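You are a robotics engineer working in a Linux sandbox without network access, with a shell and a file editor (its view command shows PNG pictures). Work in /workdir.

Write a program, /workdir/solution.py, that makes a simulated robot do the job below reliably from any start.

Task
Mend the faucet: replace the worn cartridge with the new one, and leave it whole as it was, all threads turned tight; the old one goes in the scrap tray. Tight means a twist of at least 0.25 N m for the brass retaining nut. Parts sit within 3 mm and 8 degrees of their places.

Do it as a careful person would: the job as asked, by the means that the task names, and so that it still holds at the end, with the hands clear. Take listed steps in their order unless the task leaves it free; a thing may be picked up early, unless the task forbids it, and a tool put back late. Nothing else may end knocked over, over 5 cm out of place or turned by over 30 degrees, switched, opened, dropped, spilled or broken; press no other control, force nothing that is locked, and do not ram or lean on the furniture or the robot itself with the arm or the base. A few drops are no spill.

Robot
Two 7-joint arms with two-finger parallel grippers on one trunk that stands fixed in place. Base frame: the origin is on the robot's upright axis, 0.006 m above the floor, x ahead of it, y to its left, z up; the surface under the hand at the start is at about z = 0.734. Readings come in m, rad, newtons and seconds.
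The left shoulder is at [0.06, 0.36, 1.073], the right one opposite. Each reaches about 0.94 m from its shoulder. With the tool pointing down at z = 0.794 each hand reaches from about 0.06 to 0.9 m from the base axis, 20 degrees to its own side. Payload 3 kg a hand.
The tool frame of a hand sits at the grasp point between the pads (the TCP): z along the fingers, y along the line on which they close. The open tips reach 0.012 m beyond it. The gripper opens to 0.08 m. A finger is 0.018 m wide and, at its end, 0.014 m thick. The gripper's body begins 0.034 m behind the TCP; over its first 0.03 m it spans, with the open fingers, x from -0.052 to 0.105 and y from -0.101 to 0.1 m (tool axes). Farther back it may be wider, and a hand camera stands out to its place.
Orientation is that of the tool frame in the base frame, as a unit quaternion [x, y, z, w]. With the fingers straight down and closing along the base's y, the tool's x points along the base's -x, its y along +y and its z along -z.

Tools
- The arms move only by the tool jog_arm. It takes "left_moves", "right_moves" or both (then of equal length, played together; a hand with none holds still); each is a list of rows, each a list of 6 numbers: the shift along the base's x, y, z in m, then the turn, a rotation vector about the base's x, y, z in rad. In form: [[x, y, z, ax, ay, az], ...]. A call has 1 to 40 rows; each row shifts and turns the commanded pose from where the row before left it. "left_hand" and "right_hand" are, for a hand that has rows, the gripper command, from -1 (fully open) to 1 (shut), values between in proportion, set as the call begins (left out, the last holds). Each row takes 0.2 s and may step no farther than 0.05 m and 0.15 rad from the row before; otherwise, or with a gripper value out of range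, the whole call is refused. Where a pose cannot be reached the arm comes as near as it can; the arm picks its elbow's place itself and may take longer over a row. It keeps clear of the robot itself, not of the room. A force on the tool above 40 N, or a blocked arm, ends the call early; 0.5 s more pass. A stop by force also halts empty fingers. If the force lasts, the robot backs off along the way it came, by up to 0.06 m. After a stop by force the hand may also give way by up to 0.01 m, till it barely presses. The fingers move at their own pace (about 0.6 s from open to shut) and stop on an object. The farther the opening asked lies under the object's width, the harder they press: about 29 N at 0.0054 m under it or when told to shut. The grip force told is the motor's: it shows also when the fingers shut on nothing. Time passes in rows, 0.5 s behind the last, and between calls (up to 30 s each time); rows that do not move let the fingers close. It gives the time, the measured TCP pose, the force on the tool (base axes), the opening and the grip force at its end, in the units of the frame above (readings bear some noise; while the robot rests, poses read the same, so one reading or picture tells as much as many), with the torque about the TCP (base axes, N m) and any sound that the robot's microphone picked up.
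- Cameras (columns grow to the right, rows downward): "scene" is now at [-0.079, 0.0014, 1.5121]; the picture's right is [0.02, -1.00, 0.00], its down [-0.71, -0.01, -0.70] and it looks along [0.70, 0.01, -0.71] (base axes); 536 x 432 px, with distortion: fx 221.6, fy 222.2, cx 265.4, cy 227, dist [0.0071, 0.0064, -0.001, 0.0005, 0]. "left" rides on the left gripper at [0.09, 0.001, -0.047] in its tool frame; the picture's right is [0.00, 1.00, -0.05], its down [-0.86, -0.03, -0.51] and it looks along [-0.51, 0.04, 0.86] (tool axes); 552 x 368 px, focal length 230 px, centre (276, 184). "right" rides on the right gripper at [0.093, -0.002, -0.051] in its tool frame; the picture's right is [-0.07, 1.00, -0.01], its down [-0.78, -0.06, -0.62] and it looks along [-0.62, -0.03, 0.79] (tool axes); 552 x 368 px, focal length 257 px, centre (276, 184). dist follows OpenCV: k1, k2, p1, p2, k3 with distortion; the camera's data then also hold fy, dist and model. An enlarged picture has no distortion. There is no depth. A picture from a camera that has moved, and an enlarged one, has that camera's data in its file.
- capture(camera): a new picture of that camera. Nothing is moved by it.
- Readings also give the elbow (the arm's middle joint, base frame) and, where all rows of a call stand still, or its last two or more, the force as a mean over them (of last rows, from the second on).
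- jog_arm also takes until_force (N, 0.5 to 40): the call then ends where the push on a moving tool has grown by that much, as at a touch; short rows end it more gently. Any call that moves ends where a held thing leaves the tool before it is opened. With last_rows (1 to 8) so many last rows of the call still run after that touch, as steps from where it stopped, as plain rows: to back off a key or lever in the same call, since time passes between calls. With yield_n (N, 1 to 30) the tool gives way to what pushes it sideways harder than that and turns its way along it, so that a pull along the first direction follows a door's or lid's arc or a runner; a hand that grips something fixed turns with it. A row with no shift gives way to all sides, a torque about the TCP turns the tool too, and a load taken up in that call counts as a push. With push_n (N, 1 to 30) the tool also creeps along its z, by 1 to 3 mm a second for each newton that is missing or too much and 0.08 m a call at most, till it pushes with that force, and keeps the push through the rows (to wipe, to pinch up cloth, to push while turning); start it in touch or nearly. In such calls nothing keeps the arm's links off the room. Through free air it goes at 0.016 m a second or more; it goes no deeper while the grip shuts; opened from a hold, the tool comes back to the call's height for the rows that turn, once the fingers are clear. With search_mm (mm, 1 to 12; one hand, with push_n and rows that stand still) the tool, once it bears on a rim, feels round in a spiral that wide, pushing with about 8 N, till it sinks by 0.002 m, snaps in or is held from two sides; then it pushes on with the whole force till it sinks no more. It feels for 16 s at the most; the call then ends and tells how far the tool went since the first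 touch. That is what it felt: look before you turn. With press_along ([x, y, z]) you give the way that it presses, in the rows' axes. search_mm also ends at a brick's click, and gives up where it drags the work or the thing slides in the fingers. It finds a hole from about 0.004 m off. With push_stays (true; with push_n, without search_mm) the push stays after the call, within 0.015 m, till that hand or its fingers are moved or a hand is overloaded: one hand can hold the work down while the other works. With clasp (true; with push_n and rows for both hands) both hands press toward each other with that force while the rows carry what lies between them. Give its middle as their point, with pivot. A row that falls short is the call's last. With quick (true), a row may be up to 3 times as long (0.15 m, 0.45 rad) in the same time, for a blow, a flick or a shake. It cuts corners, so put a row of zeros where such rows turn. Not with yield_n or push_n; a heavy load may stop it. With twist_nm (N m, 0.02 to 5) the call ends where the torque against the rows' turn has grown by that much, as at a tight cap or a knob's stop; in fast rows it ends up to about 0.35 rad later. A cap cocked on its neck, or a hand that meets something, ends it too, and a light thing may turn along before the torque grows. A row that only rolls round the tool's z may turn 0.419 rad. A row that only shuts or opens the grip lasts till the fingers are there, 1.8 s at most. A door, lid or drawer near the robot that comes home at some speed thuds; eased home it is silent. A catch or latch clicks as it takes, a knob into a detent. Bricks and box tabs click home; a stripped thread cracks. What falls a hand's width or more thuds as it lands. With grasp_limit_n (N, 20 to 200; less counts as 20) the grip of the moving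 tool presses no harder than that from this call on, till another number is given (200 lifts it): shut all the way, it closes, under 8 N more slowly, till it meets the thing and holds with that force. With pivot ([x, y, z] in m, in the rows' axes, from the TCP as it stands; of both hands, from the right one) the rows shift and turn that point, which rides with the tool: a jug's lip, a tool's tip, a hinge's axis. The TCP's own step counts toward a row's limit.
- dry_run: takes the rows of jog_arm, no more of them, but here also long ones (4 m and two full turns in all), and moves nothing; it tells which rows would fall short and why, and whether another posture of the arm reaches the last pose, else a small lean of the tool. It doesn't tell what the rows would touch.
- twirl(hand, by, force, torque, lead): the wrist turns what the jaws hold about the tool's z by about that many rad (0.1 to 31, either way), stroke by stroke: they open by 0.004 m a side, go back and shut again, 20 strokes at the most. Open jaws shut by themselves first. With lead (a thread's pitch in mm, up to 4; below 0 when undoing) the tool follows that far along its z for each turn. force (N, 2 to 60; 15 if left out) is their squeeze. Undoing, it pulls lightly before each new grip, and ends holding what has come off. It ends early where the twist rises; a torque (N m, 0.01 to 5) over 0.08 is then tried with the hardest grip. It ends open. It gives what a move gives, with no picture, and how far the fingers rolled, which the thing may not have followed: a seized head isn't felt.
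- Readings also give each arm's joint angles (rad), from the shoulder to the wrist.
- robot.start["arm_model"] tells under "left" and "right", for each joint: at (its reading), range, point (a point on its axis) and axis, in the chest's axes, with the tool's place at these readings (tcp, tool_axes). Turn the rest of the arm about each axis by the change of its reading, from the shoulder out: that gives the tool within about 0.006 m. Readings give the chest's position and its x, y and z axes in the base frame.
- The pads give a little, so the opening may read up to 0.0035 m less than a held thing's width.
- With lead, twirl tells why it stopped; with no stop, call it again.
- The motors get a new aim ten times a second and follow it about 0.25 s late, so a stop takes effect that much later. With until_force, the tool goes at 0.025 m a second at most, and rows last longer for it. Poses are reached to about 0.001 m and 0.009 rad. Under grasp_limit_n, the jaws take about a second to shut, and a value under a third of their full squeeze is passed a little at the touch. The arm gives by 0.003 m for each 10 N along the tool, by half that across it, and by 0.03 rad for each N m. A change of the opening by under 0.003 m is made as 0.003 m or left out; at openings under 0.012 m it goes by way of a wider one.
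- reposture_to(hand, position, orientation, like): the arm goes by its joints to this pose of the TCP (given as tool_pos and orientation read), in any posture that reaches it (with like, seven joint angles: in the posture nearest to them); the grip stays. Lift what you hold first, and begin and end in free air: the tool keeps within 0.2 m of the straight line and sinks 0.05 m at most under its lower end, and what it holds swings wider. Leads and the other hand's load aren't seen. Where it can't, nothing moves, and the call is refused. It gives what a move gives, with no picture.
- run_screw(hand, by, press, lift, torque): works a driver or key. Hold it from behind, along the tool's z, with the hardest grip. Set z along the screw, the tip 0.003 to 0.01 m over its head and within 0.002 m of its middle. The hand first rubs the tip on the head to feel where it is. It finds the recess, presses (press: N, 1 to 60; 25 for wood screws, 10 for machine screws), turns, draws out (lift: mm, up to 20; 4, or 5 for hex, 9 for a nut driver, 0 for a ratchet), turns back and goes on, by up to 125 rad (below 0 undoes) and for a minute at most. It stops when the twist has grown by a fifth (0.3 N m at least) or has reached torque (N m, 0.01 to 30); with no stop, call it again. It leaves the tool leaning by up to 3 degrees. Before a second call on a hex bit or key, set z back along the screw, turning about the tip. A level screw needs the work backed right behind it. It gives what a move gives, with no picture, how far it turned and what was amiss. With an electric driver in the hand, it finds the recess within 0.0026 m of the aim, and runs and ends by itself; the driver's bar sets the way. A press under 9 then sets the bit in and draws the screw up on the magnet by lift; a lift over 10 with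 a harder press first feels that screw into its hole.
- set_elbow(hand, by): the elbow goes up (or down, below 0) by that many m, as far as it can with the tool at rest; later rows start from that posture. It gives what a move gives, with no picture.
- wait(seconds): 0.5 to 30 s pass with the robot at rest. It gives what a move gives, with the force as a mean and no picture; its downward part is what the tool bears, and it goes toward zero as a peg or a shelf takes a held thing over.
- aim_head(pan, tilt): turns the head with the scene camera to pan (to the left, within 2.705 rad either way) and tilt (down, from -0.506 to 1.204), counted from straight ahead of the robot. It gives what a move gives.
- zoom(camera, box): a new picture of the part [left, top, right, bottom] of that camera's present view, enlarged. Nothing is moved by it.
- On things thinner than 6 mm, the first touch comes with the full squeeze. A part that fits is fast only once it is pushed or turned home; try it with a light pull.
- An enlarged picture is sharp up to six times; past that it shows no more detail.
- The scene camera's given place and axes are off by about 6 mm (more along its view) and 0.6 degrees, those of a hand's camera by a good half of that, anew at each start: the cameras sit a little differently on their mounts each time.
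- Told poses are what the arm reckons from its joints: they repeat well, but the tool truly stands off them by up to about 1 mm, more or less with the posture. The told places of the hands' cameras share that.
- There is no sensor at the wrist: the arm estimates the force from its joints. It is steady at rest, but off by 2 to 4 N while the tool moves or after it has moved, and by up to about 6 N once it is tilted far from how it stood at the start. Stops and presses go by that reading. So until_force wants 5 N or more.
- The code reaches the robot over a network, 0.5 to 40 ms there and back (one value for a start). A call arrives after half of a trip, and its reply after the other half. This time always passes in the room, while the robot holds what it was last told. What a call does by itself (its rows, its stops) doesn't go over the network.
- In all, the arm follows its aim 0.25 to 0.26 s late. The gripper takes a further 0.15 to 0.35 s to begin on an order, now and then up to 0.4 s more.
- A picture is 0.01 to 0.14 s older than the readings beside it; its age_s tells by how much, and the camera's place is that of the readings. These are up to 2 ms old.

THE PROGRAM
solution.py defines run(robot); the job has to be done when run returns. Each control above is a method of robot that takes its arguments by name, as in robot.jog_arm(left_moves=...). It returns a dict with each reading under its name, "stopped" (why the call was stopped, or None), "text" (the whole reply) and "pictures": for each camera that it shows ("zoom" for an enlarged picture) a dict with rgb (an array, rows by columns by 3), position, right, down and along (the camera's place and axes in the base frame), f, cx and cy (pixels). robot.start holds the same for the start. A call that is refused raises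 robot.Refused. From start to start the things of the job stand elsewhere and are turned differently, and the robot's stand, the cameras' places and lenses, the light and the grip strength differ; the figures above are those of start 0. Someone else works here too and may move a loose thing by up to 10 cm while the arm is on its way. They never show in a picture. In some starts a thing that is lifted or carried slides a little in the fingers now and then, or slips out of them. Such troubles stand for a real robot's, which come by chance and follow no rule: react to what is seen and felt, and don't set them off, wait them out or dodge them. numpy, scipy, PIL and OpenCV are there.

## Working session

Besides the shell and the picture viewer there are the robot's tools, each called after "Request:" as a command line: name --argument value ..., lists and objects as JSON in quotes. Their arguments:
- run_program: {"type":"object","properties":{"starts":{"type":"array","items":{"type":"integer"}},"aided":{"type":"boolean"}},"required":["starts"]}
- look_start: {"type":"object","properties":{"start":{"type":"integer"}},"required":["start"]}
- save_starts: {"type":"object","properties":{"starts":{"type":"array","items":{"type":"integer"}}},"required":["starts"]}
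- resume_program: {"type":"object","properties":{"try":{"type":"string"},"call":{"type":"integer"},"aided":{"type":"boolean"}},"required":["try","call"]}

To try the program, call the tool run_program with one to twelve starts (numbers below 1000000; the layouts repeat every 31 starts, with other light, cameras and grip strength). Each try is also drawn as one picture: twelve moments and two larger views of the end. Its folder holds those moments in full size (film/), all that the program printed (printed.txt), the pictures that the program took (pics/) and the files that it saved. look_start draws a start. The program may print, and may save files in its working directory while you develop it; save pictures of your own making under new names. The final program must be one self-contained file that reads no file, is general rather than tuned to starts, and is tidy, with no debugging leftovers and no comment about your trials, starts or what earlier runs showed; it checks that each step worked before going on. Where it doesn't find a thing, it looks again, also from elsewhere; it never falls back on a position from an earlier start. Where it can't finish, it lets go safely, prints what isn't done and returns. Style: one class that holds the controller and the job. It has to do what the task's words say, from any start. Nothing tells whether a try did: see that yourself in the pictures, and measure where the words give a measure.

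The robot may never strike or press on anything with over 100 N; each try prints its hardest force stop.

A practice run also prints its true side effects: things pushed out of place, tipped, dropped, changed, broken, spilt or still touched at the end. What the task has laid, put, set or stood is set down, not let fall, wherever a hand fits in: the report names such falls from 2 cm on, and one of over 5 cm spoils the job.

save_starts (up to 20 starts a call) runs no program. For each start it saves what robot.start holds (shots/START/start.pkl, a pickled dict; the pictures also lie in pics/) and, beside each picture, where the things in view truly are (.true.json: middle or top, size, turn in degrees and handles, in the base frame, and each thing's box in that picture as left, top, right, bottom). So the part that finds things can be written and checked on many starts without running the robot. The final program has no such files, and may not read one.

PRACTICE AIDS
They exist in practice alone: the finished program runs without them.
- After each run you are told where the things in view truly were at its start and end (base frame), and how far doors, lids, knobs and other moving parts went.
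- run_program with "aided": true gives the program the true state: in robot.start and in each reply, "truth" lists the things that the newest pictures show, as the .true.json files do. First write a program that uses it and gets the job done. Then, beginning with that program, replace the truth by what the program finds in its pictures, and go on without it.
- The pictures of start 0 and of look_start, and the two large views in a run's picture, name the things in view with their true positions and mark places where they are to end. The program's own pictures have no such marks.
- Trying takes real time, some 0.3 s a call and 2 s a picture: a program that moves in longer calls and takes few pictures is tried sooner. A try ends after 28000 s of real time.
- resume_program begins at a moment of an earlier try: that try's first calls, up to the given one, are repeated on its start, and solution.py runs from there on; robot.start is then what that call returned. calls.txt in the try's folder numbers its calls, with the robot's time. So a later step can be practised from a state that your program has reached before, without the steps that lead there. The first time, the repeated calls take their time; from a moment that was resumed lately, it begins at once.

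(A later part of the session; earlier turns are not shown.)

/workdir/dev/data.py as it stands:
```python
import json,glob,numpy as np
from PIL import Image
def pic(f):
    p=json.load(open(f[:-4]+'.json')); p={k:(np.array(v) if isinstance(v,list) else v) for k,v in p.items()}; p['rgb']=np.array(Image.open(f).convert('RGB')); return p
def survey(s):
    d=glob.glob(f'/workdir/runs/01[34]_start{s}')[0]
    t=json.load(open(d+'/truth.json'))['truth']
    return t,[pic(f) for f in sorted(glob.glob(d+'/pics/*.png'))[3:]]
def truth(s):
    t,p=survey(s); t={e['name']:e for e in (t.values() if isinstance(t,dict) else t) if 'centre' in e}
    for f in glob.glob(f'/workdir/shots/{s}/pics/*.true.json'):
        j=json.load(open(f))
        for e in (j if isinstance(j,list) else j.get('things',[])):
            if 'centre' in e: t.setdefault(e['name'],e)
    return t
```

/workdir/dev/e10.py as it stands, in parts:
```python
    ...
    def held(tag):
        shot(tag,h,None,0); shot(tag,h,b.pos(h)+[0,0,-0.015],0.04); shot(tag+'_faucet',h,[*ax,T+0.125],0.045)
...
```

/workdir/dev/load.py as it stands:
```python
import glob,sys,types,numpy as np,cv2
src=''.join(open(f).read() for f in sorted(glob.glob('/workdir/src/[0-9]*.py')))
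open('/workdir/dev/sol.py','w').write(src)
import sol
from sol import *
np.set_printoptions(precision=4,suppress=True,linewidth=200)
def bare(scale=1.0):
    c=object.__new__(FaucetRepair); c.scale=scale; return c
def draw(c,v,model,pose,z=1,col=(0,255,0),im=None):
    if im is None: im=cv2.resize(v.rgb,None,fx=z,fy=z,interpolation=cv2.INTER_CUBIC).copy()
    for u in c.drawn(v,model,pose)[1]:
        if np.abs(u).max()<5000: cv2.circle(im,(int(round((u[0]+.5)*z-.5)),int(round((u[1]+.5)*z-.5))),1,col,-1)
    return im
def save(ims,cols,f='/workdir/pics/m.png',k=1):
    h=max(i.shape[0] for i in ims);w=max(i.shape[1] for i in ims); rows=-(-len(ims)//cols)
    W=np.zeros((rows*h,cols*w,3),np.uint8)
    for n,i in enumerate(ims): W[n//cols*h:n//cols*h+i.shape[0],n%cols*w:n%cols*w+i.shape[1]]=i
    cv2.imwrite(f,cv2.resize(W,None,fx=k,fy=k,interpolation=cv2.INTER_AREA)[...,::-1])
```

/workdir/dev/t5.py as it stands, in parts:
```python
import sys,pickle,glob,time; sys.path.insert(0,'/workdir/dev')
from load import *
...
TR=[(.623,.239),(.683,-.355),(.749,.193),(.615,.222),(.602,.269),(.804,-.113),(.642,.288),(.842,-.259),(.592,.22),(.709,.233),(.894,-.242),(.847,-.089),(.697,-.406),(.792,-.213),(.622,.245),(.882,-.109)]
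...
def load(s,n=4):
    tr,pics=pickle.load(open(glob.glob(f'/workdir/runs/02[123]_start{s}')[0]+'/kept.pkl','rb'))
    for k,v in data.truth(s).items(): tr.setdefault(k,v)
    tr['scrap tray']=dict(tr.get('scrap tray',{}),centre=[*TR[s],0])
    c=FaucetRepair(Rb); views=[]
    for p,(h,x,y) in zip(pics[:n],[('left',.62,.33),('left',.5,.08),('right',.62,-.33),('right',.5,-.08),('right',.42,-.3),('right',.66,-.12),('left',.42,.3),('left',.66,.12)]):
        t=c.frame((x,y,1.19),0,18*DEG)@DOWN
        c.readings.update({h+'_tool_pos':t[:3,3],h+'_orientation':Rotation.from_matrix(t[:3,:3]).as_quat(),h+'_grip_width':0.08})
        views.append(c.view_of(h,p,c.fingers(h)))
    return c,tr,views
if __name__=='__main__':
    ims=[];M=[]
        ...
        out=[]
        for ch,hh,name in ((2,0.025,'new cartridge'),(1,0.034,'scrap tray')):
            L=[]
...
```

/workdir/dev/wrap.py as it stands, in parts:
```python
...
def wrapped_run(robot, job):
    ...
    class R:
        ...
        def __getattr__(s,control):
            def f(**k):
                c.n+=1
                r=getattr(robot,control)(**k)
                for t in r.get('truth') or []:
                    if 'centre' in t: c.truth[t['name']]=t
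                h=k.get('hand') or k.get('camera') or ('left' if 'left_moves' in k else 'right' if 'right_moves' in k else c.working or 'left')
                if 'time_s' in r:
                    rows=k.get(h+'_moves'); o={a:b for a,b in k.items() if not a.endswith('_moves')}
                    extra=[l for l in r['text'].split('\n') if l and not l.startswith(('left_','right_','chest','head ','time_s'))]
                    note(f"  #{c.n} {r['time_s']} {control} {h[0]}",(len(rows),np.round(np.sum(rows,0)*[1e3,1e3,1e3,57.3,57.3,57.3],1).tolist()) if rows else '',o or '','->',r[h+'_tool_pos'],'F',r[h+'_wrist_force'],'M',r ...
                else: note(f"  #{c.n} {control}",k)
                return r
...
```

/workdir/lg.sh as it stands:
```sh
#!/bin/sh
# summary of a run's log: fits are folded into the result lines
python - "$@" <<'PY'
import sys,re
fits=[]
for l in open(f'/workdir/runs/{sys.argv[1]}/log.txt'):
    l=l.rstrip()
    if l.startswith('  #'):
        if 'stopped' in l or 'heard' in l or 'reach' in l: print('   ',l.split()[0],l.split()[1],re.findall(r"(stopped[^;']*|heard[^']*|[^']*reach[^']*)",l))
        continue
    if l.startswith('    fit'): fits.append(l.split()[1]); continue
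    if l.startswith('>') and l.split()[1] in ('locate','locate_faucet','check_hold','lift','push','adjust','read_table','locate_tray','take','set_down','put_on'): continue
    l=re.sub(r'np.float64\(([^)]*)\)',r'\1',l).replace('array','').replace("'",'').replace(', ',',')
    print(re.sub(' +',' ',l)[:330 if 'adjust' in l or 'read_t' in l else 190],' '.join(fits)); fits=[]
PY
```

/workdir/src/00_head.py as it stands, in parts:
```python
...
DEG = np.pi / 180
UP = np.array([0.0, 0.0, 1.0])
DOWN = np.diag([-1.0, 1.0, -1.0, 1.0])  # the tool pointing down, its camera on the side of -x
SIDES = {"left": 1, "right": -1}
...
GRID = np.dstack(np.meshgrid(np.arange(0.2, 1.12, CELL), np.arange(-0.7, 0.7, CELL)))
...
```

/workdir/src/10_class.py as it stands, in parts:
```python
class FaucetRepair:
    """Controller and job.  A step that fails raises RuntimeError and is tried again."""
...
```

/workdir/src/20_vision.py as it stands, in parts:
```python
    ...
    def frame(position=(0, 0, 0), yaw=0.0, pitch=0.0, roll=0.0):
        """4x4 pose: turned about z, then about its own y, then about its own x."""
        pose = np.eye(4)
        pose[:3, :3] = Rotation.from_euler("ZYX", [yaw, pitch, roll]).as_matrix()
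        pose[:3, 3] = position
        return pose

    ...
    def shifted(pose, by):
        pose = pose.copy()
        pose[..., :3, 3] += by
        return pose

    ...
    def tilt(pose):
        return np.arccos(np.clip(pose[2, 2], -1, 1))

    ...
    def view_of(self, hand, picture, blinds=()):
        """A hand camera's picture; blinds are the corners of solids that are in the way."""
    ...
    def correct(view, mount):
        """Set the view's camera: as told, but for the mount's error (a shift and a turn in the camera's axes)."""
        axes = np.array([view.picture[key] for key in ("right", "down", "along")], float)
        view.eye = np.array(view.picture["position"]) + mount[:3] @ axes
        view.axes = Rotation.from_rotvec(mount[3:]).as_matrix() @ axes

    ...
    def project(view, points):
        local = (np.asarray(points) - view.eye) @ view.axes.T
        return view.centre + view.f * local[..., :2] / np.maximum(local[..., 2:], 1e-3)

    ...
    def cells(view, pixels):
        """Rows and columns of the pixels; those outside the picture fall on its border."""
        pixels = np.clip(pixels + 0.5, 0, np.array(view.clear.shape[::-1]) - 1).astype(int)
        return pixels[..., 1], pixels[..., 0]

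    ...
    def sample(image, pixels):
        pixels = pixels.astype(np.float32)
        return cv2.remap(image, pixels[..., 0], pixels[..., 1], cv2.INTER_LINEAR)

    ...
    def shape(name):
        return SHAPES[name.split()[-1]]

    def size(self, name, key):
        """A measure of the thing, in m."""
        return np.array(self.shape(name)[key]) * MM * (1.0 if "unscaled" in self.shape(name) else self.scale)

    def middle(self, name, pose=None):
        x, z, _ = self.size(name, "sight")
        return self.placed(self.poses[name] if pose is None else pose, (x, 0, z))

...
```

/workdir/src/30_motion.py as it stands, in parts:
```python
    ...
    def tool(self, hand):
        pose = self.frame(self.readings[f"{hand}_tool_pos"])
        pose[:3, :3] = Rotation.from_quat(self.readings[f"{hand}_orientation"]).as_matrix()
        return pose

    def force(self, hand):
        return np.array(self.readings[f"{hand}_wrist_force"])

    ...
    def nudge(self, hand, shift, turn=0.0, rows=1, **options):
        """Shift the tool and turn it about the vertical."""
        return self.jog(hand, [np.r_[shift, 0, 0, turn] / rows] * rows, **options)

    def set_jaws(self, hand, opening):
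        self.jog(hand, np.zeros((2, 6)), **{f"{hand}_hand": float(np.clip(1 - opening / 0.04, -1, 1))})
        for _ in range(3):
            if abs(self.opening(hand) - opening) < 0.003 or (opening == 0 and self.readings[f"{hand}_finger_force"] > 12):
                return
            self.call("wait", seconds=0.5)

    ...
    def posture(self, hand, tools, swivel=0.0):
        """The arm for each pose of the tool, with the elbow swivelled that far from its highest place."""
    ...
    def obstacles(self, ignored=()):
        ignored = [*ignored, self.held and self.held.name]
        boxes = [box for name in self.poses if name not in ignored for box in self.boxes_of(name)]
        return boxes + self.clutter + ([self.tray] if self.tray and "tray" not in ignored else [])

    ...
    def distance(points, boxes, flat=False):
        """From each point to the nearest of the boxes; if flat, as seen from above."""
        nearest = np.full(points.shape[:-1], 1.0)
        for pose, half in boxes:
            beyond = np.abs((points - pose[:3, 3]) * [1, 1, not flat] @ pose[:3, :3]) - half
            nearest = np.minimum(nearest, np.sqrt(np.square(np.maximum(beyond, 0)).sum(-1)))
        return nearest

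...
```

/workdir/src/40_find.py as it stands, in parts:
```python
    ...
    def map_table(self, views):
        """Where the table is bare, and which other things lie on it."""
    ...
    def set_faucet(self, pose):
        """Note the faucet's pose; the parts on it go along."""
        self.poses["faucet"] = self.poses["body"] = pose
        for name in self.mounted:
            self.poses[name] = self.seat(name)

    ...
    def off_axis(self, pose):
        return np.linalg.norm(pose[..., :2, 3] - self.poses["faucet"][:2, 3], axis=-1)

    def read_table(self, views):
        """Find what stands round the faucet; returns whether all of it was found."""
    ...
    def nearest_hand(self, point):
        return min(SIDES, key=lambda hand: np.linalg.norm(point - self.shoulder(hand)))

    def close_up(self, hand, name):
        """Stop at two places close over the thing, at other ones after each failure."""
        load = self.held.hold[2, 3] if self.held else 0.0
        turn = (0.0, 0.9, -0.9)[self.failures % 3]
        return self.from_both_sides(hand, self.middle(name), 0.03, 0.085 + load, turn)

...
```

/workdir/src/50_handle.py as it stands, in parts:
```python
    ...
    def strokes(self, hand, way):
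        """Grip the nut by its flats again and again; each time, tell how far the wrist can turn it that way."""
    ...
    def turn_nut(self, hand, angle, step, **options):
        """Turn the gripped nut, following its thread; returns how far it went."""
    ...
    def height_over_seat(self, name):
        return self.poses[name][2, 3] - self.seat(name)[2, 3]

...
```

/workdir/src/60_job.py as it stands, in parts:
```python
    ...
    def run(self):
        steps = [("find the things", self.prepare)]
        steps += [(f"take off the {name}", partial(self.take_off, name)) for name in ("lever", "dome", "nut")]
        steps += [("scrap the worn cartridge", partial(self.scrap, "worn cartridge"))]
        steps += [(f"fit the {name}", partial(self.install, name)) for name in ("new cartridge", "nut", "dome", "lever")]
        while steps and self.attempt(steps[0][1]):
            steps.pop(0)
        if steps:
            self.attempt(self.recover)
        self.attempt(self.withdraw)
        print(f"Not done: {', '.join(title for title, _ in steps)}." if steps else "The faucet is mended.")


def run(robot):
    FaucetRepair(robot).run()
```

```bash
cd /workdir && cat > cl.sh <<'EOF'
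#!/bin/sh
# calls a..b of a run
python - "$@" <<'PY'
import sys,re
for l in open(f'/workdir/runs/{sys.argv[1]}/log.txt'):
    if l.startswith('  #') and int(sys.argv[2])<=int(l.split()[0][1:])<=int(sys.argv[3]):
        l=re.sub(r'"(left|right) joints allow[^"]*"','',l.strip()).replace(', ',',').replace('jog_arm ','').replace('[]','').replace('0.0,0.0,0.0]','0]')
        print(re.sub(' +',' ',l)[:230])
PY
EOF
chmod +x cl.sh; ./cl.sh 024_start0 442 464; echo; ./cl.sh 024_start0 339 351; echo; ./cl.sh 024_start0 105 122
```

```text
#442 645.6 r (1,[-0.2,0.2,0.1,0.1,0.1,-0.1]) -> [0.6487,-0.0138,0.9187] F [-0.3,0.0,-1.9] M [-0.06,-0.15,0.08] w 0.035 29.3 q7 -1.578 
#443 646.3 r (1,[-0.2,0.2,0.0,0.1,0.1,-0.1]) -> [0.6474,-0.0127,0.9185] F [-0.2,0.3,-3.7] M [-0.22,-0.09,0.05] w 0.035 28.6 q7 -1.585 
#444 647.0 r (1,[0.5,-0.4,0.1,-0.1,-0.2,-0.1]) -> [0.6488,-0.014,0.9184] F [-0.2,0.7,-2.6] M [-0.15,-0.08,0.06] w 0.035 29.0 q7 -1.583 
#445 647.7 r (1,[-0.2,0.2,0.2,-0.2,0.1,-0.1]) -> [0.6477,-0.0133,0.9188] F [0.6,0.3,-3.7] M [-0.05,0.01,0.07] w 0.035 28.6 q7 -1.573 
#446 648.5 r (1,[0.0,0.0,-2.4,0]) -> [0.6479,-0.0134,0.9166] F [-0.5,0.9,-1.7] M [-0.24,-0.13,0.12] w 0.035 28.5 q7 -1.573 
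#447 649.2 r (1,[-0.1,0.1,-2.4,0]) -> [0.6481,-0.0133,0.9143] F [-1.9,-0.4,-2.0] M [-0.08,-0.26,0.1] w 0.035 28.9 q7 -1.573 
#448 649.9 r (1,[-0.2,0.0,-2.4,0]) -> [0.6478,-0.0135,0.9114] F [-0.6,-1.1,-2.0] M [-0.05,-0.2,0.16] w 0.035 29.0 q7 -1.573 
#449 650.6 r (1,[-0.1,0.1,-2.4,0]) -> [0.648,-0.0133,0.9094] F [-0.9,0.0,-2.3] M [-0.09,-0.06,0.07] w 0.035 29.0 q7 -1.573 
#450 651.3 r (1,[-0.2,0.0,-2.4,0]) -> [0.648,-0.0132,0.9069] F [-1.3,-0.3,-3.9] M [-0.02,-0.15,0.07] w 0.035 28.7 q7 -1.573 
#451 652.0 r (1,[-0.2,-0.1,-2.4,0]) -> [0.6477,-0.0136,0.9049] F [2.3,-2.3,-1.8] M [0.09,-0.09,0.09] w 0.035 29.2 q7 -1.571 
#452 652.8 r (1,[0.0,0.2,-2.4,0]) -> [0.6477,-0.0136,0.9024] F [2.2,-0.7,-1.8] M [-0.15,-0.22,0.06] w 0.035 28.5 q7 -1.571 
#453 653.5 r (1,[0.0,0.2,-2.4,0]) -> [0.648,-0.0132,0.9004] F [-0.6,-3.6,-1.5] M [0.05,-0.26,0.07] w 0.035 29.4 q7 -1.569 
#454 654.2 r (1,[-0.2,-0.1,-2.4,0]) -> [0.6476,-0.0134,0.8984] F [0.9,-2.1,-0.7] M [-0.03,-0.01,0.09] w 0.035 29.2 q7 -1.569 
#455 654.9 r (1,[0.1,0.1,-1.2,0]) -> [0.6477,-0.0133,0.8982] F [2.4,-1.9,1.5] M [-0.05,-0.02,0.14] w 0.035 29.4 q7 -1.569 
#456 655.6 r (1,[0.0,0.0,-1.2,0]) -> [0.6477,-0.0133,0.8982] F [2.0,-2.4,3.2] M [-0.04,0.02,0.13] w 0.035 29.0 q7 -1.569 
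#457 656.3 r (1,[0.0,0.0,-2.4,0]) -> [0.6478,-0.0133,0.8981] F [0.3,-3.2,6.8] M [-0.06,0.0,0.13] w 0.035 29.3 q7 -1.569 
#458 657.0 r (1,[-0.1,0.0,-2.4,0]) -> [0.6479,-0.0132,0.898] F [-1.7,-4.4,12.3] M [-0.1,0.04,0.12] w 0.035 29.0 q7 -1.569 
#459 657.8 r (1,[-0.1,-0.1,-2.4,0]) -> [0.648,-0.0132,0.898] F [-3.1,-5.4,15.7] M [-0.11,0.06,0.12] w 0.035 29.3 q7 -1.567 
#460 658.5 r (1,[-0.2,-0.2,-2.4,0]) -> [0.648,-0.0132,0.8979] F [-4.8,-6.4,19.2] M [-0.11,0.05,0.12] w 0.035 28.7 q7 -1.567 
#461 659.5 r (1,[-0.3,-0.3,-2.4,0]) -> [0.6476,-0.0134,0.8951] F [0.1,-1.7,1.0] M [-0.12,0.01,0.11] w 0.035 28.8 q7 -1.569 [,'heard: snap','stops so far: 1,the hardest at 40 N','stopped in row 1 (right hand): the force on the tool
#462 660.6 r (2,[0.0,0.0,0.0,0]) {'right_hand': -0.42012096854259284} -> [0.6476,-0.0134,0.8951] F [0.2,-0.4,-0.1] M [-0.12,-0.02,0.11] w 0.057 0.1 q7 -1.569 [,'stops so far: 1,the hardest at 40 N']
#463 662.6 r (7,[0.0,0.0,65.0,0]) -> [0.6475,-0.0133,0.9602] F [0.5,1.3,-1.6] M [-0.28,0.05,0.1] w 0.057 0.1 q7 -1.578 [,'stops so far: 1,the hardest at 40 N']
#464 664.3 r (6,[52.0,43.9,21.2,-0.3,0.1,-46.0]) -> [0.7001,0.0307,0.9806] F [-0.3,-1.3,-1.5] M [0.01,-0.05,0.05] w 0.057 0.1 q7 -0.801 [,'stops so far: 1,the hardest at 40 N']

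#339 541.6 r (1,[0.0,0.0,-2.4,0]) -> [0.648,-0.0138,0.8673] F [-0.2,-0.6,0.3] M [-0.03,0.03,0.0] w 0.0479 28.9 q7 -2.951 
#340 542.3 r (1,[0.0,0.0,-1.2,0]) -> [0.648,-0.0138,0.8673] F [-1.5,-2.5,3.9] M [-0.1,0.25,-0.09] w 0.0479 29.1 q7 -2.951 
#341 550.5 r (36,[0.0,0.0,-0.6,0.0,0.0,-140.0]) {'twist_nm': 0.3} -> [0.648,-0.0144,0.8669] F [-1.0,-0.6,-3.1] M [0.43,-0.64,0.0] w 0.0479 28.9 q7 -1.649 [,'stopped in row 22 (right hand): the torque grew by the amount asked; the 
#342 551.2 r (1,[0.0,0.0,-2.4,0]) -> [0.648,-0.0144,0.8669] F [-2.1,-1.6,0.6] M [0.34,-0.53,-0.05] w 0.0479 28.6 q7 -1.649 
#343 551.9 r (1,[0.0,0.0,-2.4,0]) -> [0.648,-0.0144,0.8669] F [-3.2,-1.9,5.3] M [0.24,-0.37,-0.07] w 0.0479 29.2 q7 -1.651 
#344 552.6 r (1,[0.0,0.0,-1.2,0]) -> [0.648,-0.0144,0.8669] F [-3.8,-2.6,7.2] M [0.23,-0.3,0.02] w 0.0479 28.8 q7 -1.651 
#345 553.3 r (1,[-0.0,0.0,-1.2,0]) -> [0.648,-0.0144,0.8668] F [-4.2,-3.2,11.3] M [-0.27,0.33,0.02] w 0.0479 28.6 q7 -1.651 
#346 554.0 r (1,[0.0,0.0,-0.0,0.0,0.0,-1.0]) -> [0.648,-0.0144,0.8668] F [-4.6,-3.6,11.4] M [-0.2,0.18,0.2] w 0.0479 29.1 q7 -1.649 
#347 554.8 r (1,[0.0,0.0,-0.0,0.0,0.0,-1.0]) -> [0.648,-0.0144,0.8668] F [-2.0,-3.5,10.8] M [0.17,0.12,0.27] w 0.0479 29.4 q7 -1.634 
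#348 555.5 r (1,[0.0,0.0,-0.0,0.0,0.0,-1.0]) -> [0.648,-0.0144,0.8667] F [-4.4,-2.9,10.8] M [0.08,-0.09,0.45] w 0.0479 28.4 q7 -1.62 
#349 556.2 r (1,[0.0,0.0,-0.0,0.0,0.0,-1.0]) -> [0.648,-0.0144,0.8667] F [-4.4,-4.0,12.5] M [-0.11,0.39,0.54] w 0.0479 29.2 q7 -1.606 
#350 556.9 r (1,[0.0,0.0,-0.0,0.0,0.0,-1.0]) -> [0.648,-0.0144,0.8667] F [-5.4,-4.6,11.7] M [-0.19,0.3,0.57] w 0.0479 28.8 q7 -1.588 
#351 557.8 r (1,[0.0,0.0,6.4,0]) -> [0.648,-0.0144,0.8666] F [0.3,-0.9,0.5] M [-0.25,0.52,0.51] w 0.0479 28.9 q7 -1.585 

#105 160.0 r (4,[-125.5,32.5,1.1,-0.1,-0.1,0.2]) -> [0.5931,0.0311,0.9377] F [0.9,-2.1,-1.6] M [0.17,0.0,0.0] w 0.0763 0.0 q7 -0.621 
#106 zoom {'camera': 'right','box': [44,45,294,211]}
#107 164.9 r (19,[54.4,-44.9,-5.0,0.4,0.7,-152.2]) -> [0.6475,-0.0142,0.9313] F [-0.6,-0.3,-1.5] M [0.0,-0.15,0.04] w 0.0763 0.1 q7 1.768 
#108 166.2 r (2,[0.0,0.0,0.0,0]) {'right_hand': -0.7433087568584131} -> [0.6475,-0.0139,0.9313] F [-0.1,0.1,-1.7] M [-0.06,-0.12,0.06] w 0.0703 0.1 q7 1.766 
#109 169.5 r (13,[0.0,0.1,-62.1,-0.2,0.1,-0.0]) {'until_force': 11} -> [0.6481,-0.014,0.8692] F [0.9,-0.7,-0.6] M [0.03,0.04,0.08] w 0.0703 0.1 q7 1.737 
#110 170.2 r (1,[-0.5,0.2,-1.4,-0.2,0.1,-0.0]) -> [0.648,-0.014,0.868] F [1.5,-1.4,-0.9] M [0.14,0.12,0.02] w 0.0703 0.2 q7 1.737 
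#111 170.9 r (1,[-0.3,0.1,-0.2,-0.1,0.1,-0.0]) -> [0.6471,-0.014,0.868] F [0.8,0.3,0.2] M [-0.1,0.0,-0.02] w 0.0703 0.0 q7 1.742 
#112 171.6 r (1,[0.3,0.1,-0.2,0.2,-0.2,0.0]) -> [0.6471,-0.0136,0.8674] F [0.4,-1.5,0.7] M [0.04,0.01,-0.02] w 0.0703 0.1 q7 1.738 
#113 172.3 r (1,[0.2,-0.1,0.1,-0.0,0.1,0.0]) -> [0.647,-0.0137,0.8673] F [-0.4,-1.3,0.2] M [0.06,-0.11,0.0] w 0.0703 0.0 q7 1.738 
#114 173.1 r (1,[0.3,-0.0,0.2,-0.0,0.1,0.0]) -> [0.6479,-0.014,0.8674] F [-0.1,-0.6,-0.4] M [0.07,-0.14,-0.07] w 0.0703 0.0 q7 1.738 
#115 175.6 r (2,[0.0,0.0,0.0,0]) {'right_hand': 1.0} -> [0.6475,-0.014,0.8673] F [-1.8,-0.1,-0.2] M [0.1,-0.23,-0.04] w 0.0479 28.7 q7 1.74 
#116 176.5 r (1,[0.0,0.0,-2.4,0]) -> [0.6475,-0.014,0.8673] F [-2.7,-0.6,2.7] M [-0.11,0.02,-0.06] w 0.0479 29.1 q7 1.74 
#117 177.2 r (1,[0.0,0.0,-2.4,0]) -> [0.6475,-0.014,0.8673] F [-2.9,-0.7,6.4] M [-0.28,0.34,-0.03] w 0.0479 28.6 q7 1.74 
#118 177.9 r (1,[0.0,0.0,-1.2,0]) -> [0.6475,-0.014,0.8673] F [-2.3,-1.3,5.7] M [0.08,-0.16,0.07] w 0.0479 28.9 q7 1.74 
#119 178.6 r (1,[0.0,0.0,-1.2,0]) -> [0.6475,-0.014,0.8673] F [-4.7,-2.1,11.4] M [-0.28,0.32,-0.06] w 0.0479 29.3 q7 1.74 
#120 180.6 r (7,[0.0,0.0,0.1,0.0,0.0,15.0]) -> [0.6475,-0.014,0.8673] F [-5.2,-4.1,10.9] M [-0.12,0.13,-0.13] w 0.0479 29.1 q7 1.501 
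#121 181.3 r (1,[0.0,0.0,6.5,0]) -> [0.6474,-0.014,0.8673] F [0.7,-0.5,-1.5] M [-0.28,0.38,-0.15] w 0.0479 28.9 q7 1.501 
#122 188.3 r (32,[0.0,0.0,1.1,0.0,0.0,255.1]) -> [0.6477,-0.0142,0.8685] F [0.2,-0.9,0.8] M [-0.46,-0.1,0.06] w 0.0479 29.4 q7 -2.55 
```

```bash
cd /workdir
cat > dev/prep.py <<'EOF'
import sys; sys.path.insert(0,'/workdir/dev')
from t5 import *
from multiprocessing import Pool
def one(s):
    cv2.setNumThreads(1)
    c,tr,views=load(s,8); views=[views[i] for i in (0,1,2,3,5,7)]
    c.table=tr['kitchen faucet']['foot_top_z'][0]; c.calibrated=True
    c.scale=(tr['faucet lever']['foot_top_z'][1]-c.table)/0.175
    c.set_faucet(c.frame((*tr['dome cover']['centre'][:2],c.table),(tr['kitchen faucet']['yaw']+215)*DEG))
    ok=c.read_table(views)
    print(s,ok,np.round(1e3*(c.poses['new cartridge'][:2,3]-tr['new cartridge']['centre'][:2])),c.tray and (np.round(1e3*(c.tray[0][:2,3]-TR[s])),c.tray[1]),len(c.clutter),flush=True)
    c.poses['new cartridge'][:2,3]=tr['new cartridge']['centre'][:2]
    return {k:getattr(c,k) for k in 'table scale poses tray clutter bare'.split()}
if __name__=='__main__': pickle.dump(Pool(2).map(one,range(16)),open('/workdir/dev/worlds.pkl','wb'))
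EOF
OMP_NUM_THREADS=1 python dev/prep.py
cat > dev/mock.py <<'EOF'
import sys,pickle,copy,time; sys.path.insert(0,'/workdir/dev')
from load import *
from multiprocessing import Pool
W=pickle.load(open('/workdir/dev/worlds.pkl','rb'))
class Rb:
    class Refused(Exception): pass
    def __init__(s):
        s.t={h:FaucetRepair.frame((0.45,0.52*SIDES[h],1.16))@DOWN for h in SIDES}; s.w={h:0.08 for h in SIDES}; s.c=None; s.time=0; s.start=s.read(); s.span=0
    def read(s):
        r=dict(text='',stopped=None)
        for h in SIDES:
            r.update({h+'_tool_pos':s.t[h][:3,3].copy(),h+'_orientation':Rotation.from_matrix(s.t[h][:3,:3]).as_quat(),h+'_grip_width':s.w[h],h+'_finger_force':29,h+'_wrist_force':[0,0,0],h+'_torque':[0,0,0]})
        return r
    def jog_arm(s,**k):
        h='left' if 'left_moves' in k else 'right'
        assert 1<=len(k[h+'_moves'])<=40
        for row in np.array(k[h+'_moves']):
            assert np.linalg.norm(row[:3])<=0.05 and np.linalg.norm(row[3:])<=0.15,row
            t=s.t[h]; t0=s.c.posture(h,t[None]).turn[0]; t[:3,3]+=row[:3]; t[:3,:3]=Rotation.from_rotvec(row[3:]).as_matrix()@t[:3,:3]
            a=s.c.posture(h,t[None]); s.span=max(s.span,a.span[0])
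            if a.span[0]>0.719 or abs(a.turn[0])>2.89 or abs(a.turn[0]-t0)>1 or a.bend[0]>0.985: s.c.out.append(f'LIMIT {a.span[0]:.3f} {a.turn[0]:.2f} {a.bend[0]:.2f}')
        s.time+=0.5+0.2*len(k[h+'_moves'])
        if h+'_hand' in k: s.w[h]=0.04*(1-k[h+'_hand'])
        return s.read()
class M(FaucetRepair):
    def prepare(s): pass
    def raise_elbow(s,h): pass
    def locate(s,h,n):
        for _ in s.close_up(h,n): s.far=max(s.far,np.linalg.norm(s.tool(h)[:3,3]-s.middle(n)))
    def locate_faucet(s,h): s.locate(h,'body')
    def capture(s,*a): pass
    def find_tray(s,v): return True
    def check_hold(s): pass
    def check_seated(s,n,p=0): s.locate(s.working,n)
    def grip(s,h,n):
        s.robot.w[h]=float(s.size(n,'width')); s.readings.update(s.robot.read())
    def lift(s,h,n):
        s.out.append(f"{n.split()[0]}:{h[0]}{s.tilt(s.tool(h)@DOWN)/DEG:.0f}"); super().lift(h,n)
    def push(s,h,f,d):
        if s.held:
            n=s.held.name; s.nudge(h,-UP*(s.height_over_seat(n) if s.off_axis(s.poses[n])<0.01 else 0.004)); s.sounds=['snap']
        return True
    def set_down(s,g,h):
        if len(g)==1: s.out.append(f'->{g[0][0,3]:.2f},{g[0][1,3]:.2f}')
        super().set_down(g,h)
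    def unscrew(s):
        h=s.nearest_hand(s.middle('nut')); s.locate(h,'nut')
        for k,st in enumerate(s.strokes(h,1)):
            s.turn_nut(h,st,8*DEG)
            if k: s.out.append(f'stroke {st/DEG:.0f}'); return s.lift(h,'nut')
    def tighten(s): pass
def one(arg):
    L,seed=arg; r=Rb(); c=M(r); r.c=c; c.out=[]; c.far=0; c.working=None
    for k,v in copy.deepcopy(W[L]).items(): setattr(c,k,v)
    if seed:
        g=np.random.default_rng(seed*100+L)
        for _ in range(100):
            what=['new cartridge','tray'][seed%2]; a=g.uniform(0,7); d=g.uniform(0.05,0.1)*np.array([np.cos(a),np.sin(a),0])
            p=c.shifted(c.tray[0] if what=='tray' else c.poses[what],d)
            if c.distance(p[:3,3],c.obstacles([what]),flat=True)>(0.08 if what=='tray' else 0.03): break
        if what=='tray': c.tray=(p,c.tray[1])
        else: c.poses[what]=p
        c.out.append(f'{what[:4]}@{p[0,3]:.2f},{p[1,3]:.2f}')
    sol.print=lambda x:c.out.append(x) if x not in c.out else None
    t=time.process_time(); c.run()
    return f"{L}/{seed} "+' '.join(c.out).replace('The faucet is mended.','OK')[:330]+f" t{r.time:.0f} cpu{time.process_time()-t:.0f} span{r.span:.3f} far{c.far:.2f}"
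if __name__=='__main__':
    seeds=[int(a) for a in sys.argv[1].split(',')]; Ls=[int(a) for a in sys.argv[2:]] or range(16)
    for o in Pool(2).imap(one,[(L,s) for s in seeds for L in Ls]): print(o)
EOF
OMP_NUM_THREADS=1 python dev/mock.py 0
```

```text
2 True [-1. -6.] (array([-4., -7.]), array([0.0671, 0.056 , 0.019 ])) 2
0 True [-8.  6.] (array([1., 3.]), array([0.053 , 0.0726, 0.019 ])) 5
3 True [3. 0.] (array([ 1., -4.]), array([0.0756, 0.0543, 0.019 ])) 5
1 True [-13.   0.] (array([-6.,  3.]), array([0.0688, 0.054 , 0.019 ])) 1
4 True [-2. -2.] (array([-1., -5.]), array([0.0597, 0.078 , 0.019 ])) 6
6 True [-8.  2.] (array([0., 3.]), array([0.0592, 0.0707, 0.019 ])) 3
5 True [-6. -9.] (array([0., 1.]), array([0.0671, 0.0637, 0.019 ])) 3
7 True [-11.  -1.] (array([-8.,  5.]), array([0.0615, 0.0651, 0.019 ])) 3
8 True [-9.  1.] (array([ 1., -3.]), array([0.0563, 0.072 , 0.019 ])) 4
10 True [-8. -3.] (array([-8.,  8.]), array([0.0586, 0.0647, 0.019 ])) 7
9 True [-9.  0.] (array([-2., -2.]), array([0.0696, 0.0598, 0.019 ])) 6
11 True [-13.  -5.] (array([-7.,  1.]), array([0.0582, 0.0674, 0.019 ])) 13
12 True [-13.   0.] (array([-3.,  2.]), array([0.07 , 0.06 , 0.019])) 3
14 True [-9.  2.] (array([ 2., -2.]), array([0.0594, 0.069 , 0.019 ])) 2
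13 True [-10.   0.] (array([-6., -1.]), array([0.064, 0.056, 0.019])) 8
15 True [-9. -2.] (array([-8., -1.]), array([0.076, 0.064, 0.019])) 6
0/0 lever:r0 ->0.46,-0.01 dome:r0 ->0.52,-0.18 stroke 270 nut:r0 ->0.44,0.18 worn:l0 new:r0 nut:r0 dome:r0 lever:r0 OK t251 cpu2 span0.680 far0.17
1/0 lever:l0 ->0.70,0.25 dome:l0 ->0.80,0.26 stroke 270 nut:r0 ->0.80,-0.18 worn:r0 new:l10 nut:r0 dome:l0 lever:l0 OK t264 cpu2 span0.698 far0.17
2/0 lever:r0 ->0.54,-0.09 dome:r0 ->0.72,-0.30 stroke 270 nut:r0 ->0.52,0.06 worn:l0 new:r0 nut:r0 dome:r0 lever:r0 OK t251 cpu2 span0.692 far0.17
3/0 lever:r0 ->0.53,-0.05 dome:r0 ->0.72,-0.26 stroke 270 nut:r0 ->0.56,0.06 worn:r0 new:r0 nut:r0 dome:r0 lever:r0 OK t237 cpu2 span0.699 far0.16
4/0 lever:r0 ->0.42,-0.01 dome:r0 ->0.44,0.22 stroke 270 nut:l0 ->0.72,0.14 worn:l0 new:r0 nut:l0 dome:r0 lever:r0 OK t268 cpu2 span0.673 far0.17
5/0 lever:l0 ->0.61,0.46 dome:l0 ->0.76,0.50 stroke 270 nut:l0 ->0.84,0.26 worn:r10 new:l0 nut:l10 dome:l0 lever:l0 OK t255 cpu2 span0.704 far0.17
6/0 lever:r0 ->0.54,-0.21 dome:r0 ->0.40,0.02 stroke 270 nut:l0 ->0.72,0.10 worn:l0 new:r0 nut:l0 dome:l0 lever:r0 OK t262 cpu2 span0.649 far0.17
7/0 lever:l0 ->0.70,0.29 dome:l0 ->0.72,0.38 stroke 270 nut:l0 ->0.60,0.42 worn:r10 new:l10 nut:l0 dome:l0 lever:l0 OK t251 cpu2 span0.699 far0.17
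8/0 lever:r0 ->0.50,-0.05 dome:r0 ->0.72,-0.30 stroke 270 nut:r0 ->0.52,-0.14 worn:r0 new:r0 nut:r0 dome:r0 lever:r0 OK t241 cpu2 span0.700 far0.17
9/0 lever:r0 ->0.50,0.11 dome:r0 ->0.72,-0.14 stroke 270 nut:r0 ->0.48,-0.10 worn:l0 new:r0 nut:r0 dome:r0 lever:r0 OK t247 cpu2 span0.687 far0.17
10/0 lever:l0 ->0.66,0.37 dome:l0 ->0.76,0.46 stroke 270 nut:l0 ->0.64,0.46 worn:r20 new:l0 nut:l0 dome:l0 lever:l0 OK t251 cpu2 span0.697 far0.17
11/0 lever:l0 ->0.62,0.49 dome:l0 ->0.76,0.54 stroke 270 nut:l0 Trouble: the hand has no room or no reach there. Not done: take off the nut, scrap the worn cartridge, fit the new cartridge, fit the nut, fit the dome, fit the lever. t87 cpu2 span0.677 far0.11
12/0 lever:r0 ->0.55,-0.46 dome:r0 ->0.84,-0.38 stroke 270 nut:r0 ->0.80,-0.54 worn:r0 new:l20 nut:r0 dome:r10 lever:r0 OK t260 cpu2 span0.698 far0.17
13/0 lever:l0 ->0.58,0.37 dome:l0 ->0.72,0.42 stroke 270 nut:l0 ->0.68,0.22 worn:r0 new:l0 nut:l0 dome:l0 lever:l0 OK t254 cpu2 span0.691 far0.17
14/0 lever:r0 ->0.46,0.19 dome:r0 ->0.68,0.10 stroke 270 nut:r0 ->0.56,-0.22 worn:l0 new:r0 nut:r0 dome:r0 lever:r0 OK t248 cpu2 span0.690 far0.17
15/0 lever:l0 ->0.62,0.45 dome:l0 ->0.72,0.54 stroke 270 nut:l0 ->0.60,0.54 worn:r20 new:l0 nut:l0 dome:l0 lever:l0 OK t254 cpu2 span0.709 far0.17
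```

```bash
cd /workdir && cat > dev/replay.py <<'EOF'
import sys,pickle; sys.path.insert(0,'/workdir/dev')
from load import *
class Rb: start={}
def kept(run): return pickle.load(open(f'/workdir/runs/{run}/kept.pkl','rb'))[1]
def state(k):
    c=FaucetRepair(Rb); c.scale=k['scale']; c.table=k['table']; c.poses=dict(k['poses']); c.mounted=list(k['mounted']); c.calibrated=True
    c.held=k['held'] and SimpleNamespace(**k['held']); h=k['hand']; t=k['tool']; c.mounts[h]=k['mount']; c.working=h
    c.readings.update({h+'_tool_pos':t[:3,3],h+'_orientation':Rotation.from_matrix(t[:3,:3]).as_quat(),h+'_grip_width':k['opening']})
    return c
def view(c,k,mount=None):
    v=c.view_of(k['hand'],k['picture']); c.correct(v,k['mount'] if mount is None else mount)
    v.clear=np.unpackbits(k['clear'])[:v.clear.size].reshape(v.clear.shape); return v
EOF
cat > dev/t6.py <<'EOF'
from replay import *
ims=[]
for run in sys.argv[1:]:
    K=kept(run); c=state(K[21]); mounts={k['hand']:k['mount'] for k in K}
    views=[view(c,k,mounts[k['hand']]) for k in K[:4]]
    c.map_table(views); c.map_table(views)
    pts=np.dstack([GRID,np.full(GRID.shape[:2],c.table)])
    for v in views:
        px=np.clip(c.project(v,pts),-10,5000); ims.append((c.sample(v.rgb,px)*v.clear[c.cells(v,px)][...,None]).transpose(1,0,2)[::-1,::-1])
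    b=np.dstack([np.clip(c.bare*2500,0,255).astype(np.uint8)]*3); b[c.distance(pts,c.obstacles(),flat=True)==0]=(200,0,0)
    ims.append(b.transpose(1,0,2)[::-1,::-1])
save(ims,5)
EOF
cd dev && python t6.py 024_start11 024_start0
```

```text
(no output)
```

View /workdir/pics/m.png

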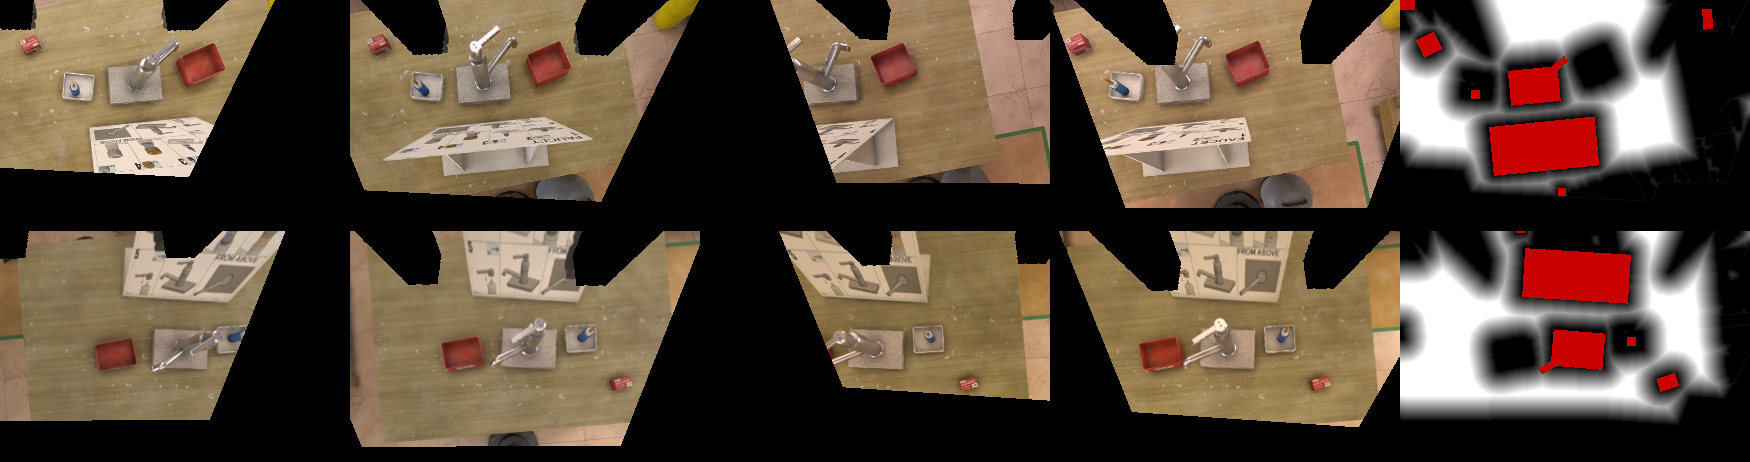

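```bash
cd /workdir && ls && ls dev src runs | head -100 && wc -l src/*
```

```text
cl.sh
dev
lg.sh
mk.sh
mont.py
pics
runs
shots
solution.py
src
start0
dev:
arm.py
base.py
data.py
e1.py
e10.py
e2.py
e3.py
e4.py
e5.py
e6.py
e7.py
e8.py
e9.py
full.py
load.py
mock.py
prep.py
replay.py
s1.py
side.py
sol.py
t1.py
t2.py
t3.py
t4.py
t5.py
t6.py
v0.py
worlds.pkl
wrap.py

runs:
002_start0
003_start0
004_start0
005_start0
006_start0
007_start0
008_start0
009_start0
010_start0
011_start0
013_start1
013_start10
013_start11
013_start12
013_start13
013_start15
013_start5
013_start7
014_start0
014_start14
014_start2
014_start3
014_start4
014_start6
014_start8
014_start9
015_start0
015_start3
015_start8
016_start0
017_start0
018_start0
019_start0
019_start31
019_start62
019_start93
020_start0
020_start1
020_start2
020_start3
020_start4
020_start5
020_start6
020_start7
021_start0
021_start1
022_start2
022_start3
022_start4
022_start5
022_start6
022_start7
022_start8
023_start10
023_start11
023_start12
023_start13
023_start14
023_start15
023_start9
024_start0
024_start11

src:
00_head.py
10_class.py
20_vision.py
  107 src/00_head.py
   24 src/10_class.py
  273 src/20_vision.py
  304 src/30_motion.py
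  280 src/40_find.py
  252 src/50_handle.py
   83 src/60_job.py
 1323 total
```

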